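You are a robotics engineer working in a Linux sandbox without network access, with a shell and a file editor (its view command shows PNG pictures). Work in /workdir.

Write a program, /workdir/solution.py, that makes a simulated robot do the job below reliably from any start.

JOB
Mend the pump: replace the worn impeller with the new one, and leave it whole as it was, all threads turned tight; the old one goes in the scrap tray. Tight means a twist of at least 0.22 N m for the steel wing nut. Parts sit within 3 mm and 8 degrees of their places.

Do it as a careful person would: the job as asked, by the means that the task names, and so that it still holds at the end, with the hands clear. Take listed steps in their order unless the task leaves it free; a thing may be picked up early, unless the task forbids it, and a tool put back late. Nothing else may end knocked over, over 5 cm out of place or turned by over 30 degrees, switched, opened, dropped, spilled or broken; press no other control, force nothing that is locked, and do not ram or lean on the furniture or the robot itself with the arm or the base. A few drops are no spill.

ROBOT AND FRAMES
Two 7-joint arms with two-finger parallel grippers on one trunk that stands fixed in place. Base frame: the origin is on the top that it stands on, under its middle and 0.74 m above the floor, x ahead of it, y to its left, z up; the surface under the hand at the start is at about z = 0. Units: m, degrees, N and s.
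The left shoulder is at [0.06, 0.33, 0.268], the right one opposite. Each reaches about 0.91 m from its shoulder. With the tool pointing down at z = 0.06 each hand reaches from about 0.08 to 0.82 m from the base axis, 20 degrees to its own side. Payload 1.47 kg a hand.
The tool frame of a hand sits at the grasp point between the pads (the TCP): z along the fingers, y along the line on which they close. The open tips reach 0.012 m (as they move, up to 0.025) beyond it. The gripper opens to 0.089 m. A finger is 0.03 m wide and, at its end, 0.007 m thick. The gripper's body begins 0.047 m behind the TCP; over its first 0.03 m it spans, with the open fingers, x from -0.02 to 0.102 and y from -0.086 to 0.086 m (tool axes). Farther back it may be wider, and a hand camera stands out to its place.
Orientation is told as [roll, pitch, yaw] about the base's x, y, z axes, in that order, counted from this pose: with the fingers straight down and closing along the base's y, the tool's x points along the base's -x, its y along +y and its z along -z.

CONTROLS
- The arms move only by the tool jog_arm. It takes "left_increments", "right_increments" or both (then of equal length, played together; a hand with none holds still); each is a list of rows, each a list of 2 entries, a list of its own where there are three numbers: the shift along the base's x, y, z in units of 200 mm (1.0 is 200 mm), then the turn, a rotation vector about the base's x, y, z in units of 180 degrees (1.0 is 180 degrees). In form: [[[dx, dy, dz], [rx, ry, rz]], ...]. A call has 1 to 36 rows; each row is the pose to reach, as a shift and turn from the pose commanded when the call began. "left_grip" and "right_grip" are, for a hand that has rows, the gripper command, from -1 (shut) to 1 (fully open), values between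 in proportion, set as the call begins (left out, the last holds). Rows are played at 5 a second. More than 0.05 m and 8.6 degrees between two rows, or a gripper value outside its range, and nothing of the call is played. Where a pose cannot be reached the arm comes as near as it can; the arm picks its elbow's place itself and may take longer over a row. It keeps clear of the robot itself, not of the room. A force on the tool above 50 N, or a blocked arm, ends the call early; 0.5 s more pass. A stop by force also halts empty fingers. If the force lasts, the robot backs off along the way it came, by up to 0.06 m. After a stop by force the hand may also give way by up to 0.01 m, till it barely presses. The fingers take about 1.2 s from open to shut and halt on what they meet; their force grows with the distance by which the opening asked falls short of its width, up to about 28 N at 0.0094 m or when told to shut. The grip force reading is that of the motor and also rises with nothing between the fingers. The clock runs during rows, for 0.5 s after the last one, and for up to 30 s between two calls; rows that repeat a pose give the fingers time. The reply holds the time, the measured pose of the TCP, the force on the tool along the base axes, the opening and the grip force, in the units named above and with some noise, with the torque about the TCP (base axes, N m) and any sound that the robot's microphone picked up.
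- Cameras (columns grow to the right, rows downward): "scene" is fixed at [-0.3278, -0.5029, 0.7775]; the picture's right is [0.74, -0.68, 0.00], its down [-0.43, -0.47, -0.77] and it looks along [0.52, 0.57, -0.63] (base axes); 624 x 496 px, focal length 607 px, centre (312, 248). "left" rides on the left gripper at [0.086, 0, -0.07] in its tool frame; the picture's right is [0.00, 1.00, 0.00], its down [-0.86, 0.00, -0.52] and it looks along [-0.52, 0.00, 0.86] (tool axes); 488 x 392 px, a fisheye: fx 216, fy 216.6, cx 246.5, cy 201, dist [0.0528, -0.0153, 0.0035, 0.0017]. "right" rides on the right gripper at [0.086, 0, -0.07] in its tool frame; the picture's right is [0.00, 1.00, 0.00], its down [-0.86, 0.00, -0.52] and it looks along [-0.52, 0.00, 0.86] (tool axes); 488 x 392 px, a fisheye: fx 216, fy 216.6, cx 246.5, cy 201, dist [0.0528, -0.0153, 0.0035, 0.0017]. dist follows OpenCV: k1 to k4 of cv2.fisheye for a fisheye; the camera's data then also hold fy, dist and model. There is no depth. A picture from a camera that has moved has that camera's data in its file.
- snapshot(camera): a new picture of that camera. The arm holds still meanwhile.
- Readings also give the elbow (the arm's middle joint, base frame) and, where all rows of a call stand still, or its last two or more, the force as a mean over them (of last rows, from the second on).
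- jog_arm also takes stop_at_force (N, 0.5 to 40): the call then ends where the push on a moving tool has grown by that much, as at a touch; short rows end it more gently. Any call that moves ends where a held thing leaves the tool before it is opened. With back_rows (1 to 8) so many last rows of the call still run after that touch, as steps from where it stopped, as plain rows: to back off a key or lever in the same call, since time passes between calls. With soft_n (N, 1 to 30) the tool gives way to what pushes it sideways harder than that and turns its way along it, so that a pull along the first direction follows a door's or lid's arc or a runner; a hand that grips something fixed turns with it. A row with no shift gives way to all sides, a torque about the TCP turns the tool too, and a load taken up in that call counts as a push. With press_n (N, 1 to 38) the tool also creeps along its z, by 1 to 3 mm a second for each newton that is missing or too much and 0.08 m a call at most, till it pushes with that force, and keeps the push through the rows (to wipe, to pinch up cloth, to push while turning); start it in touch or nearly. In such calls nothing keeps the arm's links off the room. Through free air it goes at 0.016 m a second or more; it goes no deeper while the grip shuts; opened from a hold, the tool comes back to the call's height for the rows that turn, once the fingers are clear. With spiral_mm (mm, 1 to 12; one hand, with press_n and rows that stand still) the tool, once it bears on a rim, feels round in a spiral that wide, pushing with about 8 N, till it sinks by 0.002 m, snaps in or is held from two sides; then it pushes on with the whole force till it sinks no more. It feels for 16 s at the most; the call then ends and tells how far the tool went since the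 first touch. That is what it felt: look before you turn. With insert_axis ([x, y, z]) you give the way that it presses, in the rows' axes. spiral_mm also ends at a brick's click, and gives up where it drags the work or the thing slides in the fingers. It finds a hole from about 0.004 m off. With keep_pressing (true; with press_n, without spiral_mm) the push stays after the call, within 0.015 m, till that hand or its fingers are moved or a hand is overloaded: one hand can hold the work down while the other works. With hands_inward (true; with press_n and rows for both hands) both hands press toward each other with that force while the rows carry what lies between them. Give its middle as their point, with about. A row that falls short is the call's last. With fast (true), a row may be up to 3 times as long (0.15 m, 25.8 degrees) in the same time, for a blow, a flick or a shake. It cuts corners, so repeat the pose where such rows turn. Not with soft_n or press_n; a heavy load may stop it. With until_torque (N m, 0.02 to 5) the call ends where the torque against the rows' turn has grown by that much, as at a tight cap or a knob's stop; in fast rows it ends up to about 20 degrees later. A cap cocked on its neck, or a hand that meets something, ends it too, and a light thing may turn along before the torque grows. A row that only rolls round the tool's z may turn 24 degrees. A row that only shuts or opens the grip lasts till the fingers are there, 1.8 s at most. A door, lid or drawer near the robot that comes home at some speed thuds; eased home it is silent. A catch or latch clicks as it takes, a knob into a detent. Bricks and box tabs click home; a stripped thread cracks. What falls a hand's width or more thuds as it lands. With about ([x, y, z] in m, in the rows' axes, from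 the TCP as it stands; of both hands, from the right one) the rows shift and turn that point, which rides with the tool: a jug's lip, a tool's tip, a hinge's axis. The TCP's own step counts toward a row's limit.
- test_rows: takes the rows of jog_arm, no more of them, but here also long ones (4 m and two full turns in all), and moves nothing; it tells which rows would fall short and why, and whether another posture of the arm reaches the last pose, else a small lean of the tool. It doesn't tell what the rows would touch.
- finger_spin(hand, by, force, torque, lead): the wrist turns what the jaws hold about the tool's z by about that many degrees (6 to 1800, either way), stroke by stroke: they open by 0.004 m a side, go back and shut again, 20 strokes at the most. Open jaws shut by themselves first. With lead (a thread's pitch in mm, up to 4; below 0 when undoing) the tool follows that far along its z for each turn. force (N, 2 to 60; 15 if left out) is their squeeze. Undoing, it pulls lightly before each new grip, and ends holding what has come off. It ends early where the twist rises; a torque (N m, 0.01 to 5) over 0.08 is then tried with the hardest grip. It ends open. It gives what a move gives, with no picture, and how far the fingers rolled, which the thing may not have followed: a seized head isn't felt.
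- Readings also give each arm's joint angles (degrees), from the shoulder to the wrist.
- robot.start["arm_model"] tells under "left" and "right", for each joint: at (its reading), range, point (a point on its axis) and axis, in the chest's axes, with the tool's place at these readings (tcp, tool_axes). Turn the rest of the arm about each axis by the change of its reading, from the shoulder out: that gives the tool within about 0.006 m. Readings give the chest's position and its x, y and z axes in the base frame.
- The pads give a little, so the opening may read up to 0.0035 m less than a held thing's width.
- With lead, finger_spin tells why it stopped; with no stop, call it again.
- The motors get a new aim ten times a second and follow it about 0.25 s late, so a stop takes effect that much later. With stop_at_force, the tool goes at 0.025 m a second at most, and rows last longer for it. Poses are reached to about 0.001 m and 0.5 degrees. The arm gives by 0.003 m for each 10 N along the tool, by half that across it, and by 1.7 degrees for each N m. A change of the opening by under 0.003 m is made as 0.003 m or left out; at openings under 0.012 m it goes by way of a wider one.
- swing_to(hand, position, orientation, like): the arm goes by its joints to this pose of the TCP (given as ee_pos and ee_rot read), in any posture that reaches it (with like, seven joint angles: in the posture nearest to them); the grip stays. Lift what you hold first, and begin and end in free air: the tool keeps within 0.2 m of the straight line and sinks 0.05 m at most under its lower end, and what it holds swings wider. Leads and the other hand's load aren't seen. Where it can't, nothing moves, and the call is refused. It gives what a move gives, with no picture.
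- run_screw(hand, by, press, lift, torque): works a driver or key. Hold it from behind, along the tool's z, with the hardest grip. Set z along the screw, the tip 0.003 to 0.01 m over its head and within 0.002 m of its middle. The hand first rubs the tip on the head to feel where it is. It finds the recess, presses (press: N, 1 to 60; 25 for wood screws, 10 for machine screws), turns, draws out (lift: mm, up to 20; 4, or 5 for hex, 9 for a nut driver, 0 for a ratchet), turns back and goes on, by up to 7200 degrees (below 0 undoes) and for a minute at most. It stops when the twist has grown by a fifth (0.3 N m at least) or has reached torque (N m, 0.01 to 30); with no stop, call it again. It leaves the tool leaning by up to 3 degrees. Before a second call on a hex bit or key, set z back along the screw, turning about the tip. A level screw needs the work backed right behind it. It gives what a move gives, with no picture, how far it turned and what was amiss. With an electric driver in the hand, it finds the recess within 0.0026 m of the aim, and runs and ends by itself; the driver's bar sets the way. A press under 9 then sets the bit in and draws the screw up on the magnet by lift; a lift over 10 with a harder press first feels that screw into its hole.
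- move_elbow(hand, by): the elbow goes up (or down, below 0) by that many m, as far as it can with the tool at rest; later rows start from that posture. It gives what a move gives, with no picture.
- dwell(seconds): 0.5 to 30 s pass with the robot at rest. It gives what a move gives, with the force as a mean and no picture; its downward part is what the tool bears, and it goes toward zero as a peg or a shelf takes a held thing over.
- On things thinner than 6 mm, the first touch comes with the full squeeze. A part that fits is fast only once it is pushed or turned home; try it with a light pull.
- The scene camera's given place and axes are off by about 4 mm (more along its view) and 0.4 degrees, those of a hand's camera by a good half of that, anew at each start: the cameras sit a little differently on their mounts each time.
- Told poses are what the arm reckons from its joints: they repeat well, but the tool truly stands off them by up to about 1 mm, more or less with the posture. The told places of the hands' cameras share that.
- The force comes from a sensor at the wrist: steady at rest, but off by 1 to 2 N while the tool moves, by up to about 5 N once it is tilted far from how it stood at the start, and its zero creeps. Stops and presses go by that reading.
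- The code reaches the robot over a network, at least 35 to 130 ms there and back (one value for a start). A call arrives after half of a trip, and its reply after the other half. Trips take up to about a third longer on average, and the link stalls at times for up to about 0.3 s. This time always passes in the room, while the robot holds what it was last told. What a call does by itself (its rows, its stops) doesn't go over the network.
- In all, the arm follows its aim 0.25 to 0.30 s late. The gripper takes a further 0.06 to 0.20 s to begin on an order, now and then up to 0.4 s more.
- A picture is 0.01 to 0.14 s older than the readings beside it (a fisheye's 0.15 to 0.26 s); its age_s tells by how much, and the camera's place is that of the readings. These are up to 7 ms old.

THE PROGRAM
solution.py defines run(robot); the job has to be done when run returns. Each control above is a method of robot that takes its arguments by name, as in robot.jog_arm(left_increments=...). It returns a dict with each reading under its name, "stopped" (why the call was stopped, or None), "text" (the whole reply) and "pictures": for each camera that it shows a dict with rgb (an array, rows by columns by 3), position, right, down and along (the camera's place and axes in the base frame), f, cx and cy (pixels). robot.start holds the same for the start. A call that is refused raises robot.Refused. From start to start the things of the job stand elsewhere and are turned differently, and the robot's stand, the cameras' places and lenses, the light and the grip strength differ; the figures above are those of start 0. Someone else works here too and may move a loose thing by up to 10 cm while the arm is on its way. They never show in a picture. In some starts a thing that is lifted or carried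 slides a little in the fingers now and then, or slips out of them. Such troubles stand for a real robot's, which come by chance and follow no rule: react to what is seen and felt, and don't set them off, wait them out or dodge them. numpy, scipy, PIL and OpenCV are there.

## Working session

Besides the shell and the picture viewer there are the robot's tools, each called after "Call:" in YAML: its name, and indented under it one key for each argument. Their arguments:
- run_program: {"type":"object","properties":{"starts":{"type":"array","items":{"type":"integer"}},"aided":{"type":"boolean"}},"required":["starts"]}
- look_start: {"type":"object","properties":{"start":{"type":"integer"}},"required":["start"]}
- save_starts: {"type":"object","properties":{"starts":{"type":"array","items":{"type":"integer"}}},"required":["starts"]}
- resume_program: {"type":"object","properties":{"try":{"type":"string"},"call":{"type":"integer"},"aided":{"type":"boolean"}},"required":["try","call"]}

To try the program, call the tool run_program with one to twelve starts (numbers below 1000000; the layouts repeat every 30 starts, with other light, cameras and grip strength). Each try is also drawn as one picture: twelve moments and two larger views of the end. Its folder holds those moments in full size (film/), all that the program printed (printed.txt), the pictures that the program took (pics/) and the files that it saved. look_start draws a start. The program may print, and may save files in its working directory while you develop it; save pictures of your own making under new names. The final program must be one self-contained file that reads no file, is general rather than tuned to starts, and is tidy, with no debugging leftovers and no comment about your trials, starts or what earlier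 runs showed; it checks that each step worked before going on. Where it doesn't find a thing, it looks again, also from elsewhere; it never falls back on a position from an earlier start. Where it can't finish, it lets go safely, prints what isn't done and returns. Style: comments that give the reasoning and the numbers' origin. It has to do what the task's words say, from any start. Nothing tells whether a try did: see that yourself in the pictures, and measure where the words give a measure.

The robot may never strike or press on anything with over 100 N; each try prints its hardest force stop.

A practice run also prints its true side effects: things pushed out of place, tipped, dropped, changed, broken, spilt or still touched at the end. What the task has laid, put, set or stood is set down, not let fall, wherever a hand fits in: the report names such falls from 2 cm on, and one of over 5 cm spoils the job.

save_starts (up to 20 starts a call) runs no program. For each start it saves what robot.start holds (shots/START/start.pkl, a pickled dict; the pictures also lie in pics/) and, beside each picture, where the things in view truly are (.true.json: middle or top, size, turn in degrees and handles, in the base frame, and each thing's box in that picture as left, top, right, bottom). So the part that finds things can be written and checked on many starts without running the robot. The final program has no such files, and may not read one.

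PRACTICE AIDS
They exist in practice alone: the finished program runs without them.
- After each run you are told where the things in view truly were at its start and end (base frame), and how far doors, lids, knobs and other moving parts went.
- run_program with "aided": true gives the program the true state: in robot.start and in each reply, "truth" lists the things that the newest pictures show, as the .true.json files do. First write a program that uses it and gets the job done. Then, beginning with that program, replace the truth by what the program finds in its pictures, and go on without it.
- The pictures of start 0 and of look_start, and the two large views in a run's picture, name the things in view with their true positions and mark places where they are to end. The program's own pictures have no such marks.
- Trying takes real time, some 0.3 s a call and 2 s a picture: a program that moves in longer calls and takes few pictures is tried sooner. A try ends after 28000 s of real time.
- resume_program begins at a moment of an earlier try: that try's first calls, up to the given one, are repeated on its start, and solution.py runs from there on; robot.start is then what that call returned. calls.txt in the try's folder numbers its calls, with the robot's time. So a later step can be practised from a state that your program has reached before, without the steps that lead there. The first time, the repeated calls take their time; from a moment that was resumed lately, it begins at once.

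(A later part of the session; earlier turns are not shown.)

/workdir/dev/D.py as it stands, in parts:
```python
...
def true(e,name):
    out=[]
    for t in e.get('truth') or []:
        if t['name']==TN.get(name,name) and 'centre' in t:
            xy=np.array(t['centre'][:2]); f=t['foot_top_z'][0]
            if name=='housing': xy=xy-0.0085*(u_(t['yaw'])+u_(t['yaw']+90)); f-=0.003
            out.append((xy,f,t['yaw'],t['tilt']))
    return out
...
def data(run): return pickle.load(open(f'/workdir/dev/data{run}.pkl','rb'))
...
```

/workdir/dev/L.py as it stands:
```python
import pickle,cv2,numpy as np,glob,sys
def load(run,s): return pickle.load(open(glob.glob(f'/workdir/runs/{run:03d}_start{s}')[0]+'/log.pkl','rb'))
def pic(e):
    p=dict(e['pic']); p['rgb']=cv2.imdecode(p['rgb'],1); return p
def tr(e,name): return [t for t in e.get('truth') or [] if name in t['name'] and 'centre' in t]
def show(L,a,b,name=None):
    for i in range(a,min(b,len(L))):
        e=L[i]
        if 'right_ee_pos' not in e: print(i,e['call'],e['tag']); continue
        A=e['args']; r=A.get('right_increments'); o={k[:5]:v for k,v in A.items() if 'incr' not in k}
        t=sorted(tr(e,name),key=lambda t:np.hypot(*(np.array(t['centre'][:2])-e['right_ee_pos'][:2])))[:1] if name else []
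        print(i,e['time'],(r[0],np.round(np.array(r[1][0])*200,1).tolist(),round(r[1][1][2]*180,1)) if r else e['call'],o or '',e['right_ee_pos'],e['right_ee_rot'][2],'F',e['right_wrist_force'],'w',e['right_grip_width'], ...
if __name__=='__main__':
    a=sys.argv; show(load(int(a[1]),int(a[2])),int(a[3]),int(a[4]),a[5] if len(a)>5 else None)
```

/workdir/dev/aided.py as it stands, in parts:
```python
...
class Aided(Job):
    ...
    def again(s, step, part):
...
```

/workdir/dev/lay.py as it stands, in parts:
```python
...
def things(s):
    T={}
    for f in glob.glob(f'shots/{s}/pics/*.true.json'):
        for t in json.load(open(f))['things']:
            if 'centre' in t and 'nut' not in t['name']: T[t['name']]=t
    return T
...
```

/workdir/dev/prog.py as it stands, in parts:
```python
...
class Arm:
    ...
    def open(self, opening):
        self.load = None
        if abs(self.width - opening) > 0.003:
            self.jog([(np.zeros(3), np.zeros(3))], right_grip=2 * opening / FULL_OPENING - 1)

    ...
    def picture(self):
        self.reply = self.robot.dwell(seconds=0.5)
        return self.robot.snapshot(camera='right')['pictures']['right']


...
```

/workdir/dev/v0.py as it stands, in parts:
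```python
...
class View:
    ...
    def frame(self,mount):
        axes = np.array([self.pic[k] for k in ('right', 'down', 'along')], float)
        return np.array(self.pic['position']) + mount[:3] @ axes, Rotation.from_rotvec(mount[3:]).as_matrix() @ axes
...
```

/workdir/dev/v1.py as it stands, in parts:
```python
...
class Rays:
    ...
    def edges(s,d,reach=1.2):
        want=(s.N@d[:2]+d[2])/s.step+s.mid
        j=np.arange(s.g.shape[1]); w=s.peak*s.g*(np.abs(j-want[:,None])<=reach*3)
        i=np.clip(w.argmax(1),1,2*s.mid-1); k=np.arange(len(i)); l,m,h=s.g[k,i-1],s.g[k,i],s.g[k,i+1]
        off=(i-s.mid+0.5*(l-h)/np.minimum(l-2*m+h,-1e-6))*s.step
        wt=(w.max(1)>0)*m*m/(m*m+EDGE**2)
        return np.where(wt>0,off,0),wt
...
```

```bash
cd /workdir && mkdir -p old && cp -r src old/src019 && rm src/*.py && cat > src/a_head.py <<'E'
"""Mend the pump: take it apart, scrap the worn impeller and build it up again round the new one.

The order is that of the pump's leaflet. From the top down there are three wing nuts, the strainer,
the wear ring, the housing (its gasket comes along under it), the snap cap and the impeller. The
right hand does all the work. It finds each part with its own camera just before it takes it, and
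looks at it again once it has let go.

Lengths are in m, angles in degrees and forces in N; places are in the base frame. The parts' sizes
and colours are measured from close-up pictures of them.
"""
from dataclasses import dataclass
from functools import partial
from typing import Callable

import cv2
import numpy as np
from scipy import ndimage
from scipy.optimize import least_squares
from scipy.spatial.transform import Rotation

UP = np.array([0.0, 0.0, 1.0])
STILL = (np.zeros(3), np.zeros(3))

# The robot, from its description.
SHOULDER = np.array([0.06, -0.33])
CAMERA_OFFSET = 0.086
FULL_OPENING = 0.089
FINGER_TIP = 0.025  # how far half-shut fingers reach beyond the TCP

# The pump and the room.
STUD_CIRCLE = 0.062
STUD_TOP = 0.175
STRAINER_TOP = 0.167
PITCH = 0.001
THREAD_TURNS = 6  # from a nut's seat to the end of its stud's thread
TRAY_FLOOR = 0.004
OVER_PUMP = 0.205  # 0.018 over the wings of the nuts
OVER_ALL = 0.285  # 0.02 over the standing leaflets, the tallest things on the table
WALL = 0.62  # x; the wall behind the table is too near the wood's colour to be told by it

TIGHT = 0.4  # N m: the 0.22 asked for, with room for the wrist sensor's error and for settling
TRIES = 5  # for each step

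# Hand places and yaws from which the camera sees all of the table that the right arm can work on,
# and each bit of it from two sides.
LOOKOUTS = [(np.array([0.42, -0.33, 0.33]), -180), (np.array([0.45, -0.30, 0.33]), -100),
            (np.array([0.20, -0.12, 0.33]), -125), (np.array([0.25, 0.20, 0.33]), -110)]


class Trouble(Exception):
    """A step did not work, and may be tried again."""


def unit(degrees):
    angle = np.radians(degrees)
    return np.stack([np.cos(angle), np.sin(angle)], -1)


def wrap(degrees, period=360):
    return (degrees + period / 2) % period - period / 2


def length(vectors):
    return np.linalg.norm(vectors, axis=-1)


def point(xy, z):
    """Points from places on the table's plan and their heights."""
    xy = np.asarray(xy, float)
    return np.concatenate([xy, np.broadcast_to(z, xy.shape[:-1])[..., None]], -1)


def square(centre, span, step):
    offsets = np.arange(-span, span, step)
    return centre + np.stack(np.meshgrid(offsets, offsets, indexing='ij'), -1)


E
cat > src/b_shape.py <<'E'
# ---------------------------------------------------------------------------------------- shapes
# A shape is a table of edge points: in each row a place (3 numbers) and the edge's direction (3).
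# Its origin is the middle of the part's foot. A pose is (x, y, height of the foot, yaw).

def circle(z, radius, centre=(0.0, 0.0)):
    """A level circle. Small ones get more than their share of rows, or they would not count."""
    angles = np.linspace(0, 360, int(10 + 1200 * radius), endpoint=False)
    return np.c_[point(centre + radius * unit(angles), z), point(unit(angles + 90), 0)]


def strip(corners, half_width, spacing=0.0025):
    """The two long edges of a strip that runs through these corners."""
    rows = []
    for start, end in zip(np.array(corners)[:-1], np.array(corners)[1:]):
        along = (end - start) / length(end - start)
        aside = np.cross(UP, along) / length(along[:2])
        for place in np.linspace(start, end, 2 * round(length(end - start) / spacing) + 1)[1::2]:
            rows += [np.r_[place + side * half_width * aside, along] for side in (-1, 1)]
    return np.array(rows)


def pipe(bearing, start, end, z, radius):
    """The sides of a level pipe that points away from the axis, and the top half of its mouth."""
    cos, sin = unit(np.arange(0, 181, 15)).T
    mouth = np.c_[end + 0 * cos, radius * cos, z + radius * sin, 0 * cos, -sin, cos]
    return placed(np.r_[strip([(start, 0, z), (end, 0, z)], radius), mouth], (0, 0, 0, bearing))[0]


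def studs_from(eye, pose):
    """The outlines of the three 6 mm studs, which depend on the side that they are seen from."""
    rows = []
    dx, dy = pose[:2] - eye[:2]
    for centre in STUD_CIRCLE * unit(np.arange(3) * 120):
        sight = centre + np.hypot(dx, dy) * unit(np.degrees(np.arctan2(dy, dx)) - pose[3])
        aside = 0.003 * np.array([-sight[1], sight[0]]) / length(sight)
        rows += [np.r_[centre + side * aside, z, UP]
                 for side in (-1, 1) for z in np.arange(0.14, STUD_TOP - 0.001, 0.002)]
        rows += list(circle(STUD_TOP - 0.001, 0.003, centre))
    return np.array(rows)


def placed(edges, poses):
    """The edges at each of the poses."""
    poses = np.atleast_2d(poses)
    turn = np.exp(1j * np.radians(poses[:, 3:]))
    place, along = turn * (edges[:, 0] + 1j * edges[:, 1]), turn * (edges[:, 3] + 1j * edges[:, 4])
    return np.stack(np.broadcast_arrays(
        place.real + poses[:, :1], place.imag + poses[:, 1:2], edges[:, 2] + poses[:, 2:3],
        along.real, along.imag, edges[:, 5]), -1)


def around(count, *edges):
    """So many copies of the edges, evenly round the axis."""
    poses = [(0, 0, 0, 360 * k / count) for k in range(count)]
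    return placed(np.vstack(edges), poses).reshape(-1, 6)


def lattice(pose, steps, counts):
    """The poses up to so many steps to either side of this one."""
    axes = [value + step * np.arange(-count, count + 1)
            for value, step, count in zip(pose, steps, counts)]
    return np.stack(np.meshgrid(*axes), -1).reshape(-1, 4)


@dataclass
class Shape:
    radius: float  # of the whole part
    face: tuple  # height and radius of a circle on which its colour shows from above
    rims: np.ndarray  # edges round the axis, which tell the place
    marks: np.ndarray = None  # edges that tell the yaw
    period: float = 0  # the turn after which it looks the same; 0 if it is round


STUD = (STUD_CIRCLE, 0.0)
OUTLET = pipe(-60, 0.058, 0.086, 0.02, 0.0112)
NUT = Shape(0.018, (0.012, 0.0056), np.r_[circle(0.012, 0.0075), circle(0.012, 0.0037)],
            around(2, strip([(0.008, 0, 0.013), (0.0165, 0, 0.0195)], 0.0018, 0.002)), 180)
STRAINER = Shape(0.073, (0.028, 0.04), np.r_[circle(0.028, 0.073), circle(0.05, 0.015)],
                 around(3, circle(0.028, 0.004, STUD)), 120)
RING = Shape(0.029, (0.014, 0.022), np.r_[circle(0.014, 0.0285), circle(0.014, 0.015)])
HOUSING = Shape(0.088, (0.04, 0.04),
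                np.r_[circle(0.055, 0.025), circle(0.055, 0.02), circle(0.039, 0.053)],
                np.r_[around(3, circle(0.011, 0.004, STUD), circle(0.011, 0.009, STUD)), OUTLET], 360)
CAP = Shape(0.009, (0.012, 0.005), circle(0.012, 0.009))
IMPELLER = Shape(0.038, (0.008, 0.025),
                 np.r_[circle(0.026, 0.011), circle(0.026, 0.0042), circle(0.002, 0.038)],
                 around(6, strip([(0.0175, -0.014, 0.0135), (0.0268, -0.0133, 0.0135),
                                  (0.0363, -0.0073, 0.0135)], 0.0013, 0.004)), 60)


E
cat > src/c_view.py <<'E'
# ---------------------------------------------------------------------------------------- seeing

CELL = 0.005
GRID = square(np.array([0.3, -0.1]), 0.52, CELL)[32:-28]  # the table from the trunk to the wall


class View:
    """One picture of the hand's fisheye camera; mount corrects its told place and axes."""

    def __init__(self, picture, mount):
        self.picture = picture
        self.aim(mount)
        self.rgb = cv2.GaussianBlur(picture['rgb'].astype(np.float32), (0, 0), 0.7)
        # Each pixel's slope as a complex number, squared so that light-to-dark and dark-to-light
        # are alike, and scaled by the slopes nearby so that the lighting drops out. The 12 is about
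        # what grain and wood grain give, and keeps them from counting as edges.
        dx, dy = (cv2.Scharr(self.rgb, -1, *order) / 32 for order in ((1, 0), (0, 1)))
        level = cv2.GaussianBlur((dx * dx + dy * dy).sum(2), (0, 0), 2.5) + 12
        self.slopes = ((dx + 1j * dy) ** 2).sum(2) / level
        brown = self.brownness(point(GRID, 0))
        self.wood = np.median(brown[brown > 0.27])

    def aim(self, mount):
        told = np.array([self.picture[key] for key in ('right', 'down', 'along')], float)
        self.eye = np.array(self.picture['position']) + mount[:3] @ told
        self.axes = Rotation.from_rotvec(mount[3:]).as_matrix() @ told

    def pixels(self, points):
        """Column + 1j * row of each point; the lens ends at 1.1 rad from its axis."""
        lens, seen = self.picture, (points - self.eye) @ self.axes.T
        aside = np.hypot(seen[..., 0], seen[..., 1]) + 1e-12
        angle = np.arctan2(aside, seen[..., 2])
        bent = np.where(angle < 1.1, angle * np.polyval([*lens['dist'][::-1], 1], angle ** 2), 9)
        return (lens['cx'] + lens['f'] * bent / aside * seen[..., 0]
                + 1j * (lens['cy'] + lens['fy'] * bent / aside * seen[..., 1]))

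    def step_at(self, place):
        """A search step that cannot jump over an edge there: most of a pixel."""
        return 0.8 * length(place - self.eye) / self.picture['f']

    @staticmethod
    def read(image, pixels):
        return cv2.remap(image, pixels.real.astype(np.float32), pixels.imag.astype(np.float32),
                         cv2.INTER_CUBIC)

    # Colours are told by red = log(R / G) and yellow = log(G / B), which shade does not change.
    # Wood has about (0.3, 0.4), steel and plastic (0.1, 0.1), brass and the cap (0.3, over 0.8),
    # rust (0.5, 0.6) and the tray (0.9, 0.2). The limits lie midway between these.

    def tints(self, points):
        """Red and yellow at a table of points; NaN where it is too dark or out of sight."""
        rgb = self.read(self.rgb, self.pixels(points))
        level = np.log(np.where(rgb[..., 1:2] > 8, np.maximum(rgb, 0) + 4, np.nan))
        return level[..., 0] - level[..., 1], level[..., 1] - level[..., 2]

    def brownness(self, points):
        """NaN for colours that are no shade of brown or grey."""
        red, yellow = self.tints(points)
        return np.where((red < 0.7) & (yellow < red + 0.3), (red + yellow) / 2, np.nan)

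    def paleness(self, points):
        """Reckoned from the wood in the same picture, so that a colour cast drops out."""
        return np.nan_to_num(self.wood - self.brownness(points), nan=1.0)

    def is_grey(self, points):
        return abs(self.paleness(points) - 0.3) < 0.2

    def is_rusty(self, points):
        return self.paleness(points) < -0.06

    def is_yellow(self, points):
        red, yellow = self.tints(points)
        return (yellow > red + 0.35) & (red > -0.1)

    def is_red(self, points):
        red, yellow = self.tints(points)
        return (red > 0.6) & (yellow < red - 0.3)

    def is_blue(self, points):
        return self.tints(points)[0] < -0.25

    def shows_colour(self, part, feet):
        """Whether most of the part's face has its colour, for a table of places of its foot."""
        z, radius = part.shape.face
        face = point(radius * unit(np.arange(0, 360, 45)), z)
        return np.mean([part.colour(self, feet + offset) for offset in face], 0) > 0.5

    def match(self, edges, poses):
        """For each pose, how well the picture's edges lie on these and run the same way."""
        scores, poses = [], np.atleast_2d(poses)
        for some in np.array_split(poses, len(poses) // 2000 + 1):
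            rows = placed(edges, some)
            pixels = self.pixels(rows[..., :3])
            way = self.pixels(rows[..., :3] + 0.0005 * rows[..., 3:]) - pixels + 1e-9
            seen = self.read(self.slopes.real, pixels) + 1j * self.read(self.slopes.imag, pixels)
            scores.append(-(seen * way.conj() / way).real.mean(1))
        return np.concatenate(scores)

    def best(self, edges, poses):
        return poses[self.match(edges, poses).argmax()]

    def polish(self, edges, pose, steps):
        for share in (0.5, 0.2, 0.08):
            pose = self.best(edges, lattice(pose, share * steps, 2 * (steps > 0)))
        return pose, self.match(edges, pose)[0]

    def centre(self, shape, guess, span, depth=0.0):
        """The pose within span (and depth in height) of guess where the rims fit, and its score."""
        step = self.step_at(guess[:3])
        steps = step * np.array([1, 1, 2 * bool(depth), 0])
        counts = np.round(np.array([span, span, depth / 2, 0]) / step)
        return self.polish(shape.rims, self.best(shape.rims, lattice(guess, steps, counts)), steps)

    def fit(self, shape, guess, span):
        """The same with the yaw, where the shape has one."""
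        pose, score = self.centre(shape, guess, span)
        if not shape.period:
            return pose, score
        step = self.step_at(guess[:3])
        steps = np.array([step, step, 0, np.degrees(step / shape.radius)])
        turns = lattice(pose, steps, (0, 0, 0, int(shape.period / 2 / steps[3]) + 1))
        return self.polish(np.r_[shape.rims, shape.marks], self.best(shape.marks, turns), steps)

    def sightings(self, part, floor_at):
        """Poses in this view that look like the part, best first; floor_at is NaN where it can't lie."""
        below = self.eye[:2]
        places = square(below, 0.28, self.step_at(point(below, 0)))
        feet = point(places, floor_at(places))
        feet = feet[self.shows_colour(part, np.nan_to_num(feet)) & np.isfinite(feet[..., 2])]
        found = []
        if len(feet):
            poses = np.c_[feet, np.zeros(len(feet))]
            poses = poses[np.argsort(-self.match(part.shape.rims, poses))]
            while len(poses) and len(found) < 6:
                found.append(self.fit(part.shape, poses[0], 0.002))
                poses = poses[length(poses[:, :2] - poses[0, :2]) > part.shape.radius]
        return sorted(found, key=lambda pair: -pair[1])

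    def tray(self):
        """The middle of the red tray (0.125 by 0.115) if all of it shows, else None."""
        labels, count = ndimage.label(self.is_red(point(GRID, 0.02)))
        for label in range(1, count + 1):
            cells = GRID[labels == label].astype(np.float32)
            middle, sides, _ = cv2.minAreaRect(cells)
            if 0.103 < min(sides) and max(sides) < 0.14 and len(cells) * CELL ** 2 > 0.006:
                return np.array(middle)
        return None


def gap(mask):
    """Each cell's distance from the mask."""
    return ndimage.distance_transform_edt(~mask) * CELL


def sample(field, xy):
    cell = (np.atleast_2d(xy) - GRID[0, 0]) / CELL
    return ndimage.map_coordinates(field, np.moveaxis(cell, -1, 0), order=1, mode='nearest')


class Table:
    """A plan of the table: each cell's distance from anything on it, and from tall things."""

    def __init__(self, views, pump, low_things):
        # Things hide other cells in each view, so a cell is bare if two views show wood there, or
        # three nearly so (a sheen makes wood paler). Specks under 0.024 wide are noise.
        pale = np.sort([view.paleness(point(GRID, 0)) for view in views], 0)
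        wood = (pale[1] < 0.08) | (pale[2] < 0.18)
        taken = gap(gap(ndimage.median_filter(~wood, 3)) > 0.012) > 0.012
        wall = GRID[..., 0] > WALL
        self.bare = gap(taken | wall)
        # Whatever else is over 0.08 wide is taken to be tall. The arm avoids the robot by itself.
        taken &= (GRID[..., 0] > 0.13) & (length(GRID - pump) > 0.11)
        for xy, radius in low_things:
            self.bare = np.minimum(self.bare, length(GRID - xy) - 0.7 * radius)
            taken &= length(GRID - xy) > radius
        self.tall = gap(wall | taken & (gap(gap(~taken) > 0.04) < 0.065))

    def hand_room(self, xy, yaw, lean, pump):
        """The least gap from tall things and the pump to the hand: wrist, camera and two sides."""
        ahead, aside, tilt = unit(yaw), unit(yaw + 90), np.sin(np.radians(lean))
        discs = [(xy - 0.15 * tilt * ahead, 0.055), (xy - (CAMERA_OFFSET + 0.16 * tilt) * ahead, 0.025),
                 (xy + 0.055 * aside, 0.03), (xy - 0.055 * aside, 0.03)]
        return np.min([np.minimum(sample(self.tall, centre), length(centre - pump) - 0.085) - radius
                       for centre, radius in discs], 0)

    def cruise(self, start, end):
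        """The height to keep on this way; the hand is 0.105 wide of its TCP at most."""
        room = sample(self.tall, np.linspace(start, end, 30)).min()
        return OVER_PUMP if room > 0.115 else OVER_ALL


E
cat src/[a-c]_*.py > dev/prog.py
cat > dev/s8.py <<'E'
from D import *
import prog as P, time
from prog import *
from types import SimpleNamespace as NS
np.set_printoptions(precision=2,suppress=True,linewidth=200)
print(GRID[0,0],GRID[-1,-1])
D=data(19); M=pickle.load(open('dev/m19.pkl','rb'))
SETS={}
for s,S in D.items(): SETS[f'19_{s}']=([pic(e) for e in S[:9]],M[s],true(S[4],'strainer')[0][0],true(S[2],'scrap tray')[0][0],true(S[2],'new impeller')[0][0])
M18=pickle.load(open('dev/mounts.pkl','rb'))
for s in (0,1,2,3,4,5,6,7,8,10,11):
    seen=pickle.load(open(f'runs/018_start{s}/seen.pkl','rb')); c=lambda n:np.array(seen[n]['centre'][:2])
    SETS[f'18_{s}']=([pickle.load(open(f,'rb'))['pic'] for f in sorted(glob.glob(f'runs/018_start{s}/snap_*'))],M18[s],np.array([0.175,0.05]),c('scrap tray'),c('new impeller'))
if __name__=='__main__':
  new=NS(shape=IMPELLER,colour=View.is_grey)
  for k,(pics,m,pump,tray,imp) in SETS.items():
    V=[View(p,np.zeros(6)) for p in pics[:4]]
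    blue=ndimage.gaussian_filter(np.mean([v.is_blue(point(GRID,0.05)) for v in V],0),0.03/CELL)
    g=GRID.reshape(-1,2)[blue.argmax()]
    for v in V: v.aim(m)
    T=[v.tray() for v in V]
    t0=time.time(); f=V[2].sightings(new,lambda p:np.zeros(p.shape[:-1]))
    print(k,'pump',(g-pump)*1e3,blue.max().round(2),'tray',[None if t is None else ((t-tray)*1e3).round().tolist() for t in T],'imp',(f[0][0][:2]-imp)*1e3,[round(x[1],2) for x in f[:3]],round(time.time()-t0,1))
E
python3 dev/s8.py
```

```text
[-0.06 -0.62] [0.68 0.42]
19_11 pump [ 125. -670.] 0.64 tray [[1.0, -1.0], [2.0, -1.0], [0.0, -4.0], None] imp [-1.5   1.58] [np.float64(1.34), np.float64(0.63), np.float64(0.31)] 1.5
19_12 pump [ 120. -670.] 0.66 tray [[1.0, 1.0], [0.0, 1.0], [-1.0, -3.0], None] imp [ 0.02 -0.25] [np.float64(1.62), np.float64(0.53), np.float64(0.44)] 1.6
19_13 pump [ 125. -670.] 0.62 tray [[-2.0, 2.0], [-2.0, 2.0], [-2.0, -1.0], None] imp [-0.59  0.99] [np.float64(1.55), np.float64(0.66), np.float64(0.42)] 1.4
19_14 pump [ 110. -685.] 0.85 tray [[3.0, 2.0], [1.0, 0.0], [-1.0, -1.0], None] imp [-1.29  0.21] [np.float64(1.45), np.float64(0.73), np.float64(0.37)] 1.0
19_16 pump [ 120. -670.] 0.67 tray [[-0.0, -0.0], [-1.0, -1.0], [-1.0, -2.0], None] imp [-0.22  1.04] [np.float64(1.59), np.float64(0.8), np.float64(0.52)] 1.3
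19_19 pump [ 120. -670.] 0.65 tray [[-3.0, 0.0], [-2.0, 1.0], [-2.0, -2.0], None] imp [-2.28  1.48] [np.float64(1.25), np.float64(0.36), np.float64(0.31)] 1.0
19_20 pump [ 125. -670.] 0.69 tray [[1.0, 2.0], [6.0, -3.0], [-1.0, -2.0], None] imp [-2.53  0.18] [np.float64(1.59), np.float64(0.32), np.float64(0.32)] 0.9
19_22 pump [ 120. -620.] 0.34 tray [[1.0, 2.0], [-1.0, -0.0], [1.0, -0.0], None] imp [-0.55  2.98] [np.float64(1.43), np.float64(0.56), np.float64(0.43)] 1.3
19_26 pump [ 115. -670.] 0.69 tray [[-3.0, 0.0], [-3.0, -1.0], [-3.0, -5.0], [-0.0, -0.0]] imp [-2.   -0.24] [np.float64(1.36), np.float64(0.7), np.float64(0.46)] 1.5
19_28 pump [ 130. -670.] 0.63 tray [[1.0, 0.0], [1.0, 0.0], [1.0, -0.0], None] imp [0.57 2.42] [np.float64(1.47), np.float64(0.34), np.float64(0.34)] 0.9
19_7 pump [ 110. -670.] 0.84 tray [[1.0, -2.0], [0.0, -1.0], [3.0, -1.0], None] imp [1.45 0.65] [np.float64(1.52), np.float64(0.33), np.float64(0.33)] 0.9
19_9 pump [ -40. -620.] 0.51 tray [[-3.0, 1.0], [-4.0, -1.0], [1.0, -2.0], [1.0, 4.0]] imp [-1.66  0.78] [np.float64(1.44), np.float64(0.44), np.float64(0.42)] 1.2
18_0 pump [  30. -670.] 0.73 tray [[3.0, 0.0], [-2.0, 1.0], [1.0, 1.0], [-0.0, -14.0]] imp [0.28 3.99] [np.float64(1.37), np.float64(0.6), np.float64(0.47)] 1.9
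18_1 pump [  30. -670.] 0.73 tray [[-0.0, 3.0], [-2.0, -1.0], [-2.0, 1.0], [-3.0, -0.0]] imp [-1.47  0.56] [np.float64(0.9), np.float64(0.57), np.float64(0.53)] 2.0
18_2 pump [  35. -670.] 0.73 tray [[1.0, 1.0], [-1.0, -3.0], [-1.0, 1.0], None] imp [-1.35  0.44] [np.float64(1.46), np.float64(0.71), np.float64(0.5)] 1.7
18_3 pump [  35. -670.] 0.73 tray [[-3.0, 1.0], [-2.0, -3.0], None, [1.0, -3.0]] imp [336.31 342.1 ] [np.float64(0.45), np.float64(0.44), np.float64(0.37)] 1.9
18_4 pump [  35. -670.] 0.72 tray [[1.0, 0.0], [1.0, -1.0], None, [2.0, -3.0]] imp [-0.22  0.57] [np.float64(0.97), np.float64(0.53), np.float64(0.51)] 1.7
18_5 pump [  40. -670.] 0.73 tray [[-1.0, -0.0], [-1.0, 1.0], [-1.0, 0.0], [-0.0, 0.0]] imp [-0.47 -0.13] [np.float64(0.86), np.float64(0.7), np.float64(0.53)] 1.8
18_6 pump [  40. -670.] 0.72 tray [[-2.0, -0.0], [2.0, -0.0], None, None] imp [ 1.38 -0.8 ] [np.float64(0.9), np.float64(0.63), np.float64(0.51)] 1.8
18_7 pump [  30. -670.] 0.72 tray [[-1.0, -1.0], [1.0, -1.0], [-2.0, -2.0], None] imp [-0.73 -0.29] [np.float64(0.93), np.float64(0.52), np.float64(0.45)] 1.7
18_8 pump [  20. -670.] 0.72 tray [[2.0, 4.0], [-1.0, -1.0], [-0.0, -0.0], [-1.0, -5.0]] imp [-1.24  1.52] [np.float64(1.35), np.float64(0.53), np.float64(0.49)] 1.9
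18_10 pump [  45. -670.] 0.72 tray [[2.0, -1.0], [-1.0, -2.0], [1.0, -3.0], [-2.0, -3.0]] imp [315.2  272.73] [np.float64(0.61), np.float64(0.4), np.float64(0.38)] 1.8
18_11 pump [  30. -670.] 0.72 tray [[1.0, -2.0], [-0.0, -4.0], [-2.0, -4.0], [-1.0, -4.0]] imp [339.61  37.08] [np.float64(0.46), np.float64(0.43), np.float64(0.39)] 1.5
```

```bash
cd /workdir && python3 - <<'E'
s=open('src/c_view.py').read()
s=s.replace("        return self.tints(points)[0] < -0.25\n","        return np.maximum(*self.tints(points)) < -0.15\n")
open('src/c_view.py','w').write(s)
E
cat src/[a-c]_*.py > dev/prog.py; python3 dev/s8.py | cut -c1-42
cat > dev/s9.py <<'E'
from D import *
import prog as P, time
from prog import *
from types import SimpleNamespace as NS
np.set_printoptions(precision=2,suppress=True,linewidth=200)
D=data(19); M=pickle.load(open('dev/m19.pkl','rb'))
K={'wing nut':NS(shape=NUT,colour=View.is_grey),'strainer':NS(shape=STRAINER,colour=View.is_grey),'housing':NS(shape=HOUSING,colour=View.is_grey),'wear ring':NS(shape=RING,colour=View.is_yellow),'impeller cap':NS(shape=CAP,colour=View.is_yellow),'worn impeller':NS(shape=IMPELLER,colour=View.is_rusty),'new impeller':NS(shape=IMPELLER,colour=View.is_grey)}
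R={}
for s,S in D.items():
    if s not in(7,9,11,14,20,22): continue
    pump=true(S[4],'strainer')[0][0]
    V=[View(pic(S[i]),M[s]) for i in(0,1,2,3,4,6,8)]
    tb=Table(V,pump,[(true(S[2],'scrap tray')[0][0],0.1),(true(S[2],'new impeller')[0][0],0.055)])
    for e in S:
        if e['tag'] not in('tray','loose strainer','loose housing','held strainer','held wear ring'): continue
        v=View(pic(e),M[s])
        for n,p in K.items():
            if e['tag'].endswith(n): continue
            T=[t for t in true(e,n) if t[1]<0.01]
            fl=lambda xy:np.where((length(xy-pump)>0.08)&(sample(tb.tall,xy)>0.005),0.004*(n[:4]=='worn'),np.nan)
            f=v.sightings(p,fl)
            for t in T:
                if np.abs(t[0]-v.eye[:2]).max()>0.26: continue
                m=[x[1] for x in f if length(x[0][:2]-t[0])<0.005]
                R.setdefault(n,[[],[]])[0].append([m[0] if m else 0,length(point(t[0],0)-v.eye),length(t[0]-v.eye[:2])])
            m=[x for x in f if all(length(x[0][:2]-t[0])>0.012 for t in true(e,n))]
            R.setdefault(n,[[],[]])[1].append(m[0][1] if m else 0)
            if m and m[0][1]>0.85: print('false',s,e['i'],n,m[0][0],round(m[0][1],2),[k for k in K for t in true(e,k) if length(t[0]-m[0][0][:2])<0.08])
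for n,(a,b) in R.items():
    a=np.array(a); print(n,len(a),'true',np.percentile(a[:,0],[0,10,25,50,90]),'false',np.percentile(b,[50,90,100]))
    print('   near',np.sort(a[a[:,2]<0.17,0]))
E
python3 dev/s9.py
```

```text
[-0.06 -0.62] [0.68 0.42]
19_11 pump [25. 35.] 0.15 tray [[1.0, -1.0
19_12 pump [20. 40.] 0.17 tray [[1.0, 1.0]
19_13 pump [20. 35.] 0.16 tray [[-2.0, 2.0
19_14 pump [  0. -45.] 0.09 tray [[3.0, 2.
19_16 pump [25. 30.] 0.18 tray [[-0.0, -0.
19_19 pump [20. 40.] 0.15 tray [[-3.0, 0.0
19_20 pump [25. 35.] 0.18 tray [[1.0, 2.0]
19_22 pump [25. 40.] 0.19 tray [[1.0, 2.0]
19_26 pump [20. 40.] 0.17 tray [[-3.0, 0.0
19_28 pump [25. 35.] 0.17 tray [[1.0, 0.0]
19_7 pump [20. 40.] 0.17 tray [[1.0, -2.0]
19_9 pump [15. 35.] 0.21 tray [[-3.0, 1.0]
18_0 pump [ 10. -40.] 0.11 tray [[3.0, 0.0
18_1 pump [ 15. -35.] 0.13 tray [[-0.0, 3.
18_2 pump [ 20. -45.] 0.08 tray [[1.0, 1.0
18_3 pump [ 20. -40.] 0.13 tray [[-3.0, 1.
18_4 pump [  5. -50.] 0.08 tray [[1.0, 0.0
18_5 pump [ 20. -50.] 0.11 tray [[-1.0, -0
18_6 pump [ 10. -45.] 0.13 tray [[-2.0, -0
18_7 pump [ 15. -50.] 0.06 tray [[-1.0, -1
18_8 pump [  5. -40.] 0.08 tray [[2.0, 4.0
18_10 pump [ 10. -45.] 0.06 tray [[2.0, -1
18_11 pump [ 20. -45.] 0.1 tray [[1.0, -2.
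false 11 287 wing nut [ 0.44 -0.5   0.   54.98] 0.94 []
false 11 374 impeller cap [ 0.32 -0.03  0.    0.  ] 0.98 ['wear ring']
false 11 562 wing nut [  0.07   0.04   0.   -11.57] 0.94 []
false 11 584 wing nut [ 0.44 -0.5   0.   54.19] 0.92 []
false 11 593 wing nut [ 0.29 -0.36  0.   -3.18] 0.86 []
false 14 290 wing nut [ 0.52 -0.44  0.   56.37] 0.87 []
false 14 334 wing nut [ 0.29 -0.13  0.   67.81] 0.87 ['housing']
false 14 334 impeller cap [ 0.39 -0.34  0.    0.  ] 1.5 ['wear ring']
false 14 371 wing nut [  0.11  -0.29   0.   -20.64] 1.23 []
false 14 371 strainer [  0.48  -0.24   0.   -16.58] 0.85 ['strainer']
false 14 371 impeller cap [ 0.13 -0.21  0.    0.  ] 0.97 []
false 14 502 wing nut [ 0.29 -0.13  0.   81.69] 0.97 ['housing']
false 14 502 impeller cap [ 0.39 -0.34  0.    0.  ] 1.47 ['wear ring']
false 14 539 impeller cap [ 0.39 -0.34  0.    0.  ] 1.37 ['wear ring']
false 14 575 wing nut [ 0.28 -0.42  0.   71.74] 0.99 []
false 14 575 impeller cap [ 0.31 -0.42  0.    0.  ] 0.92 ['wing nut']
false 14 598 wing nut [  0.47  -0.45   0.   -58.75] 1.15 ['wing nut']
false 20 358 impeller cap [ 0.3  -0.28  0.    0.  ] 1.52 ['wear ring']
false 20 399 wing nut [ 0.01 -0.02  0.   25.14] 0.87 []
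false 20 399 impeller cap [ 0.3  -0.28  0.    0.  ] 1.48 ['wear ring']
false 20 490 impeller cap [ 0.3  -0.28  0.    0.  ] 1.54 ['wear ring']
false 20 528 wing nut [ 0.12 -0.48  0.   71.54] 1.13 []
false 20 528 impeller cap [ 0.23 -0.32  0.    0.  ] 0.95 []
false 20 553 wing nut [ 0.09  0.28  0.   53.23] 0.95 []
false 20 561 wing nut [ 0.03  0.05  0.   45.51] 0.91 []
false 22 297 wing nut [ 0.05 -0.01  0.   53.59] 0.89 []
false 22 342 wing nut [ 0.26 -0.48  0.   49.86] 0.87 []
false 22 342 impeller cap [ 0.28 -0.11  0.    0.  ] 1.31 ['wear ring']
false 22 379 wing nut [  0.09  -0.15   0.   -42.83] 0.92 ['new impeller']
false 22 379 impeller cap [ 0.29 -0.1   0.    0.  ] 1.15 ['wear ring']
false 22 454 wing nut [ 0.26 -0.48  0.   49.1 ] 0.93 []
false 22 454 impeller cap [ 0.29 -0.11  0.    0.  ] 1.47 ['wear ring']
false 22 511 wing nut [ 0.1  -0.17  0.   24.61] 1.15 []
false 22 511 impeller cap [ 0.36 -0.14  0.    0.  ] 0.98 []
false 22 535 wing nut [  0.01  -0.01   0.   -24.73] 0.96 []
false 22 544 wing nut [ 0.09  0.28  0.   19.23] 0.86 []
false 22 559 wing nut [ 0.03  0.01  0.   55.72] 0.97 []
false 22 568 wing nut [ 0.09  0.28  0.   71.84] 0.87 []
false 22 568 impeller cap [-0.04  0.18  0.    0.  ] 1.03 []
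false 9 291 wing nut [  0.    -0.03   0.   -31.77] 1.14 []
false 9 332 wing nut [ 0.4  -0.14  0.   68.38] 0.86 ['housing']
false 9 332 impeller cap [ 0.31 -0.35  0.    0.  ] 1.34 ['wear ring']
false 9 367 wing nut [ 0.08  0.03  0.   15.57] 0.98 []
false 9 367 impeller cap [ 0.32 -0.33  0.    0.  ] 1.1 ['wear ring']
false 9 452 wing nut [ 0.4  -0.14  0.   59.5 ] 0.86 ['housing']
false 9 452 impeller cap [ 0.31 -0.35  0.    0.  ] 1.35 ['wear ring']
false 9 494 wing nut [  0.13  -0.32   0.   -15.71] 1.03 []
false 9 494 impeller cap [ 0.23 -0.4   0.    0.  ] 1.05 []
false 9 519 wing nut [-0.   -0.01  0.   27.78] 0.88 []
false 9 527 wing nut [ 0.05 -0.01  0.   37.33] 0.88 []
wing nut 56 true [0.   0.   0.88 1.07 1.49] false [0.89 1.13 1.23]
   near [0.   0.   0.97 1.08 1.2  1.26 1.3  1.38 1.4  1.41 1.43 1.44 1.44 1.48 1.5  1.56 1.56 1.59 1.67 1.76]
housing 4 true [1.22 1.25 1.29 1.32 1.33] false [0.37 0.42 0.47]
   near [1.22 1.32 1.33]
wear ring 13 true [1.32 1.66 2.05 2.13 2.48] false [0.   0.2  0.35]
   near [2.54 2.89]
impeller cap 3 true [2.34 2.4  2.5  2.66 2.72] false [0.84 1.47 1.54]
   near [2.73]
worn impeller 9 true [0.   0.27 0.84 0.99 1.06] false [0.31 0.45 0.63]
   near [1.23]
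new impeller 3 true [0.   0.   0.   0.   0.55] false [0.43 0.57 0.6 ]
   near []
strainer 7 true [0.   0.   0.   1.22 1.57] false [0.49 0.69 0.85]
   near [0.   0.   1.51 1.53 1.64]
```

```bash
cd /workdir && cat > dev/s10.py <<'E'
from s8 import *
st=NS(shape=STRAINER,colour=View.is_grey)
for k,(pics,m,pump,tray,imp) in list(SETS.items())[:12]:
    V=[View(p,np.zeros(6)) for p in pics[:4]]; o=[]
    for v in V[2:]:
        f=v.sightings(st,lambda p:np.full(p.shape[:-1],0.139)); o.append([(round(length(x[0][:2]-pump)*1e3),round(float(x[1]),2)) for x in f[:2]])
    print(k,o)
for n,sh in (('strainer',STRAINER),('housing',HOUSING)):
    R=[]
    for s,S in D.items():
        for e in S:
            if e['tag']!='loose '+n or not true(e,n): continue
            t=true(e,n)[0]
            if length(t[0]-e['read']['right_ee_pos'][:2])>0.02: continue
            p,sc=View(pic(e),M[s]).fit(sh,np.r_[t[0],t[1],0],0.008); R.append([s,t[2],wrap(p[3]-t[2]-90,sh.period),sc])
    R=np.array(R); print(n); print(R.T)
import collections
for s in (7,9,11,13,14,19,20,22):
    L=load(19,s); print(s,[e['tag'][9:] for e in L if e['args'].get('spiral_mm')])
E
python3 dev/s10.py
```

```text
[-0.06 -0.62] [0.68 0.42]
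19_11 [[(6, 0.54), (199, 0.37)], [(9, 0.58), (318, 0.42)]]
19_12 [[(1, 0.8), (151, 0.47)], [(5, 1.05), (365, 0.42)]]
19_13 [[(4, 0.87), (206, 0.4)], [(2, 1.05), (335, 0.51)]]
19_14 [[(3, 0.97), (151, 0.49)], [(3, 1.05), (289, 0.45)]]
19_16 [[(4, 0.72), (240, 0.47)], [(3, 0.71), (369, 0.44)]]
19_19 [[(1, 0.71), (206, 0.32)], [(5, 0.74), (302, 0.36)]]
19_20 [[(1, 0.66), (152, 0.39)], [(6, 0.86), (271, 0.46)]]
19_22 [[(3, 0.87), (210, 0.43)], [(9, 1.13), (338, 0.43)]]
19_26 [[(0, 0.72), (421, 0.4)], [(4, 0.77), (267, 0.45)]]
19_28 [[(6, 0.74), (413, 0.44)], [(5, 0.95), (208, 0.55)]]
19_7 [[(2, 1.0), (152, 0.43)], [(4, 0.94), (325, 0.44)]]
19_9 [[(3, 1.04), (276, 0.44)], [(2, 1.1), (390, 0.46)]]
strainer
[[ 11.    11.    12.    13.    13.    14.    14.    16.    19.    19.    20.    20.    22.    22.    22.    26.    28.    28.     9.     9.  ]
 [-90.   -90.   -90.   -90.   -90.   -90.   -90.   -86.   -90.   -90.   -87.   -87.   -89.   -89.   -95.   -90.   -90.   -90.   -89.   -89.  ]
 [ -0.66  -0.54   0.47   0.61   0.3    0.68   0.93  -0.29  -0.26  -0.71  -0.43  -0.56   1.    -0.6   -0.92   0.16   0.55   0.45  -0.16  -0.67]
 [  1.39   1.26   1.86   1.47   1.51   1.56   1.63   1.3    1.38   1.45   1.79   1.88   1.7    1.6    1.68   1.15   1.34   1.44   1.7    1.6 ]]
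housing
[[ 11.    11.    12.    13.    13.    14.    14.    14.    16.    16.    16.    16.    16.    19.    19.    20.    20.    22.    22.    26.    28.    28.     9.     9.  ]
 [-90.   -90.   -90.   -90.   -90.   -90.   -90.   -95.   -90.   -90.   -95.   -96.   -96.   -90.   -90.   -89.   -89.   -90.   -90.   -90.   -90.   -90.   -90.   -90.  ]
 [ -0.2   -0.06   0.17   0.93   0.97  -0.14  -0.06   0.15  -0.14  -0.11   0.4    0.21   0.62  -0.21  -0.11  -0.54  -0.32  -0.73  -0.21   0.27   0.43   0.13  -0.75   0.38]
 [  1.42   1.41   1.57   1.47   1.55   1.54   1.53   1.5    1.46   1.48   1.47   1.45   1.52   1.28   1.27   1.16   1.27   1.35   1.34   1.45   1.5    1.49   1.44   1.42]]
7 []
9 ['housing', 'housing', 'wear ring', 'strainer']
11 ['impeller cap', 'housing', 'strainer']
13 ['housing', 'housing']
14 ['new impeller', 'impeller cap', 'housing', 'housing', 'housing']
19 ['housing', 'housing']
20 ['strainer']
22 ['housing', 'wear ring']
```

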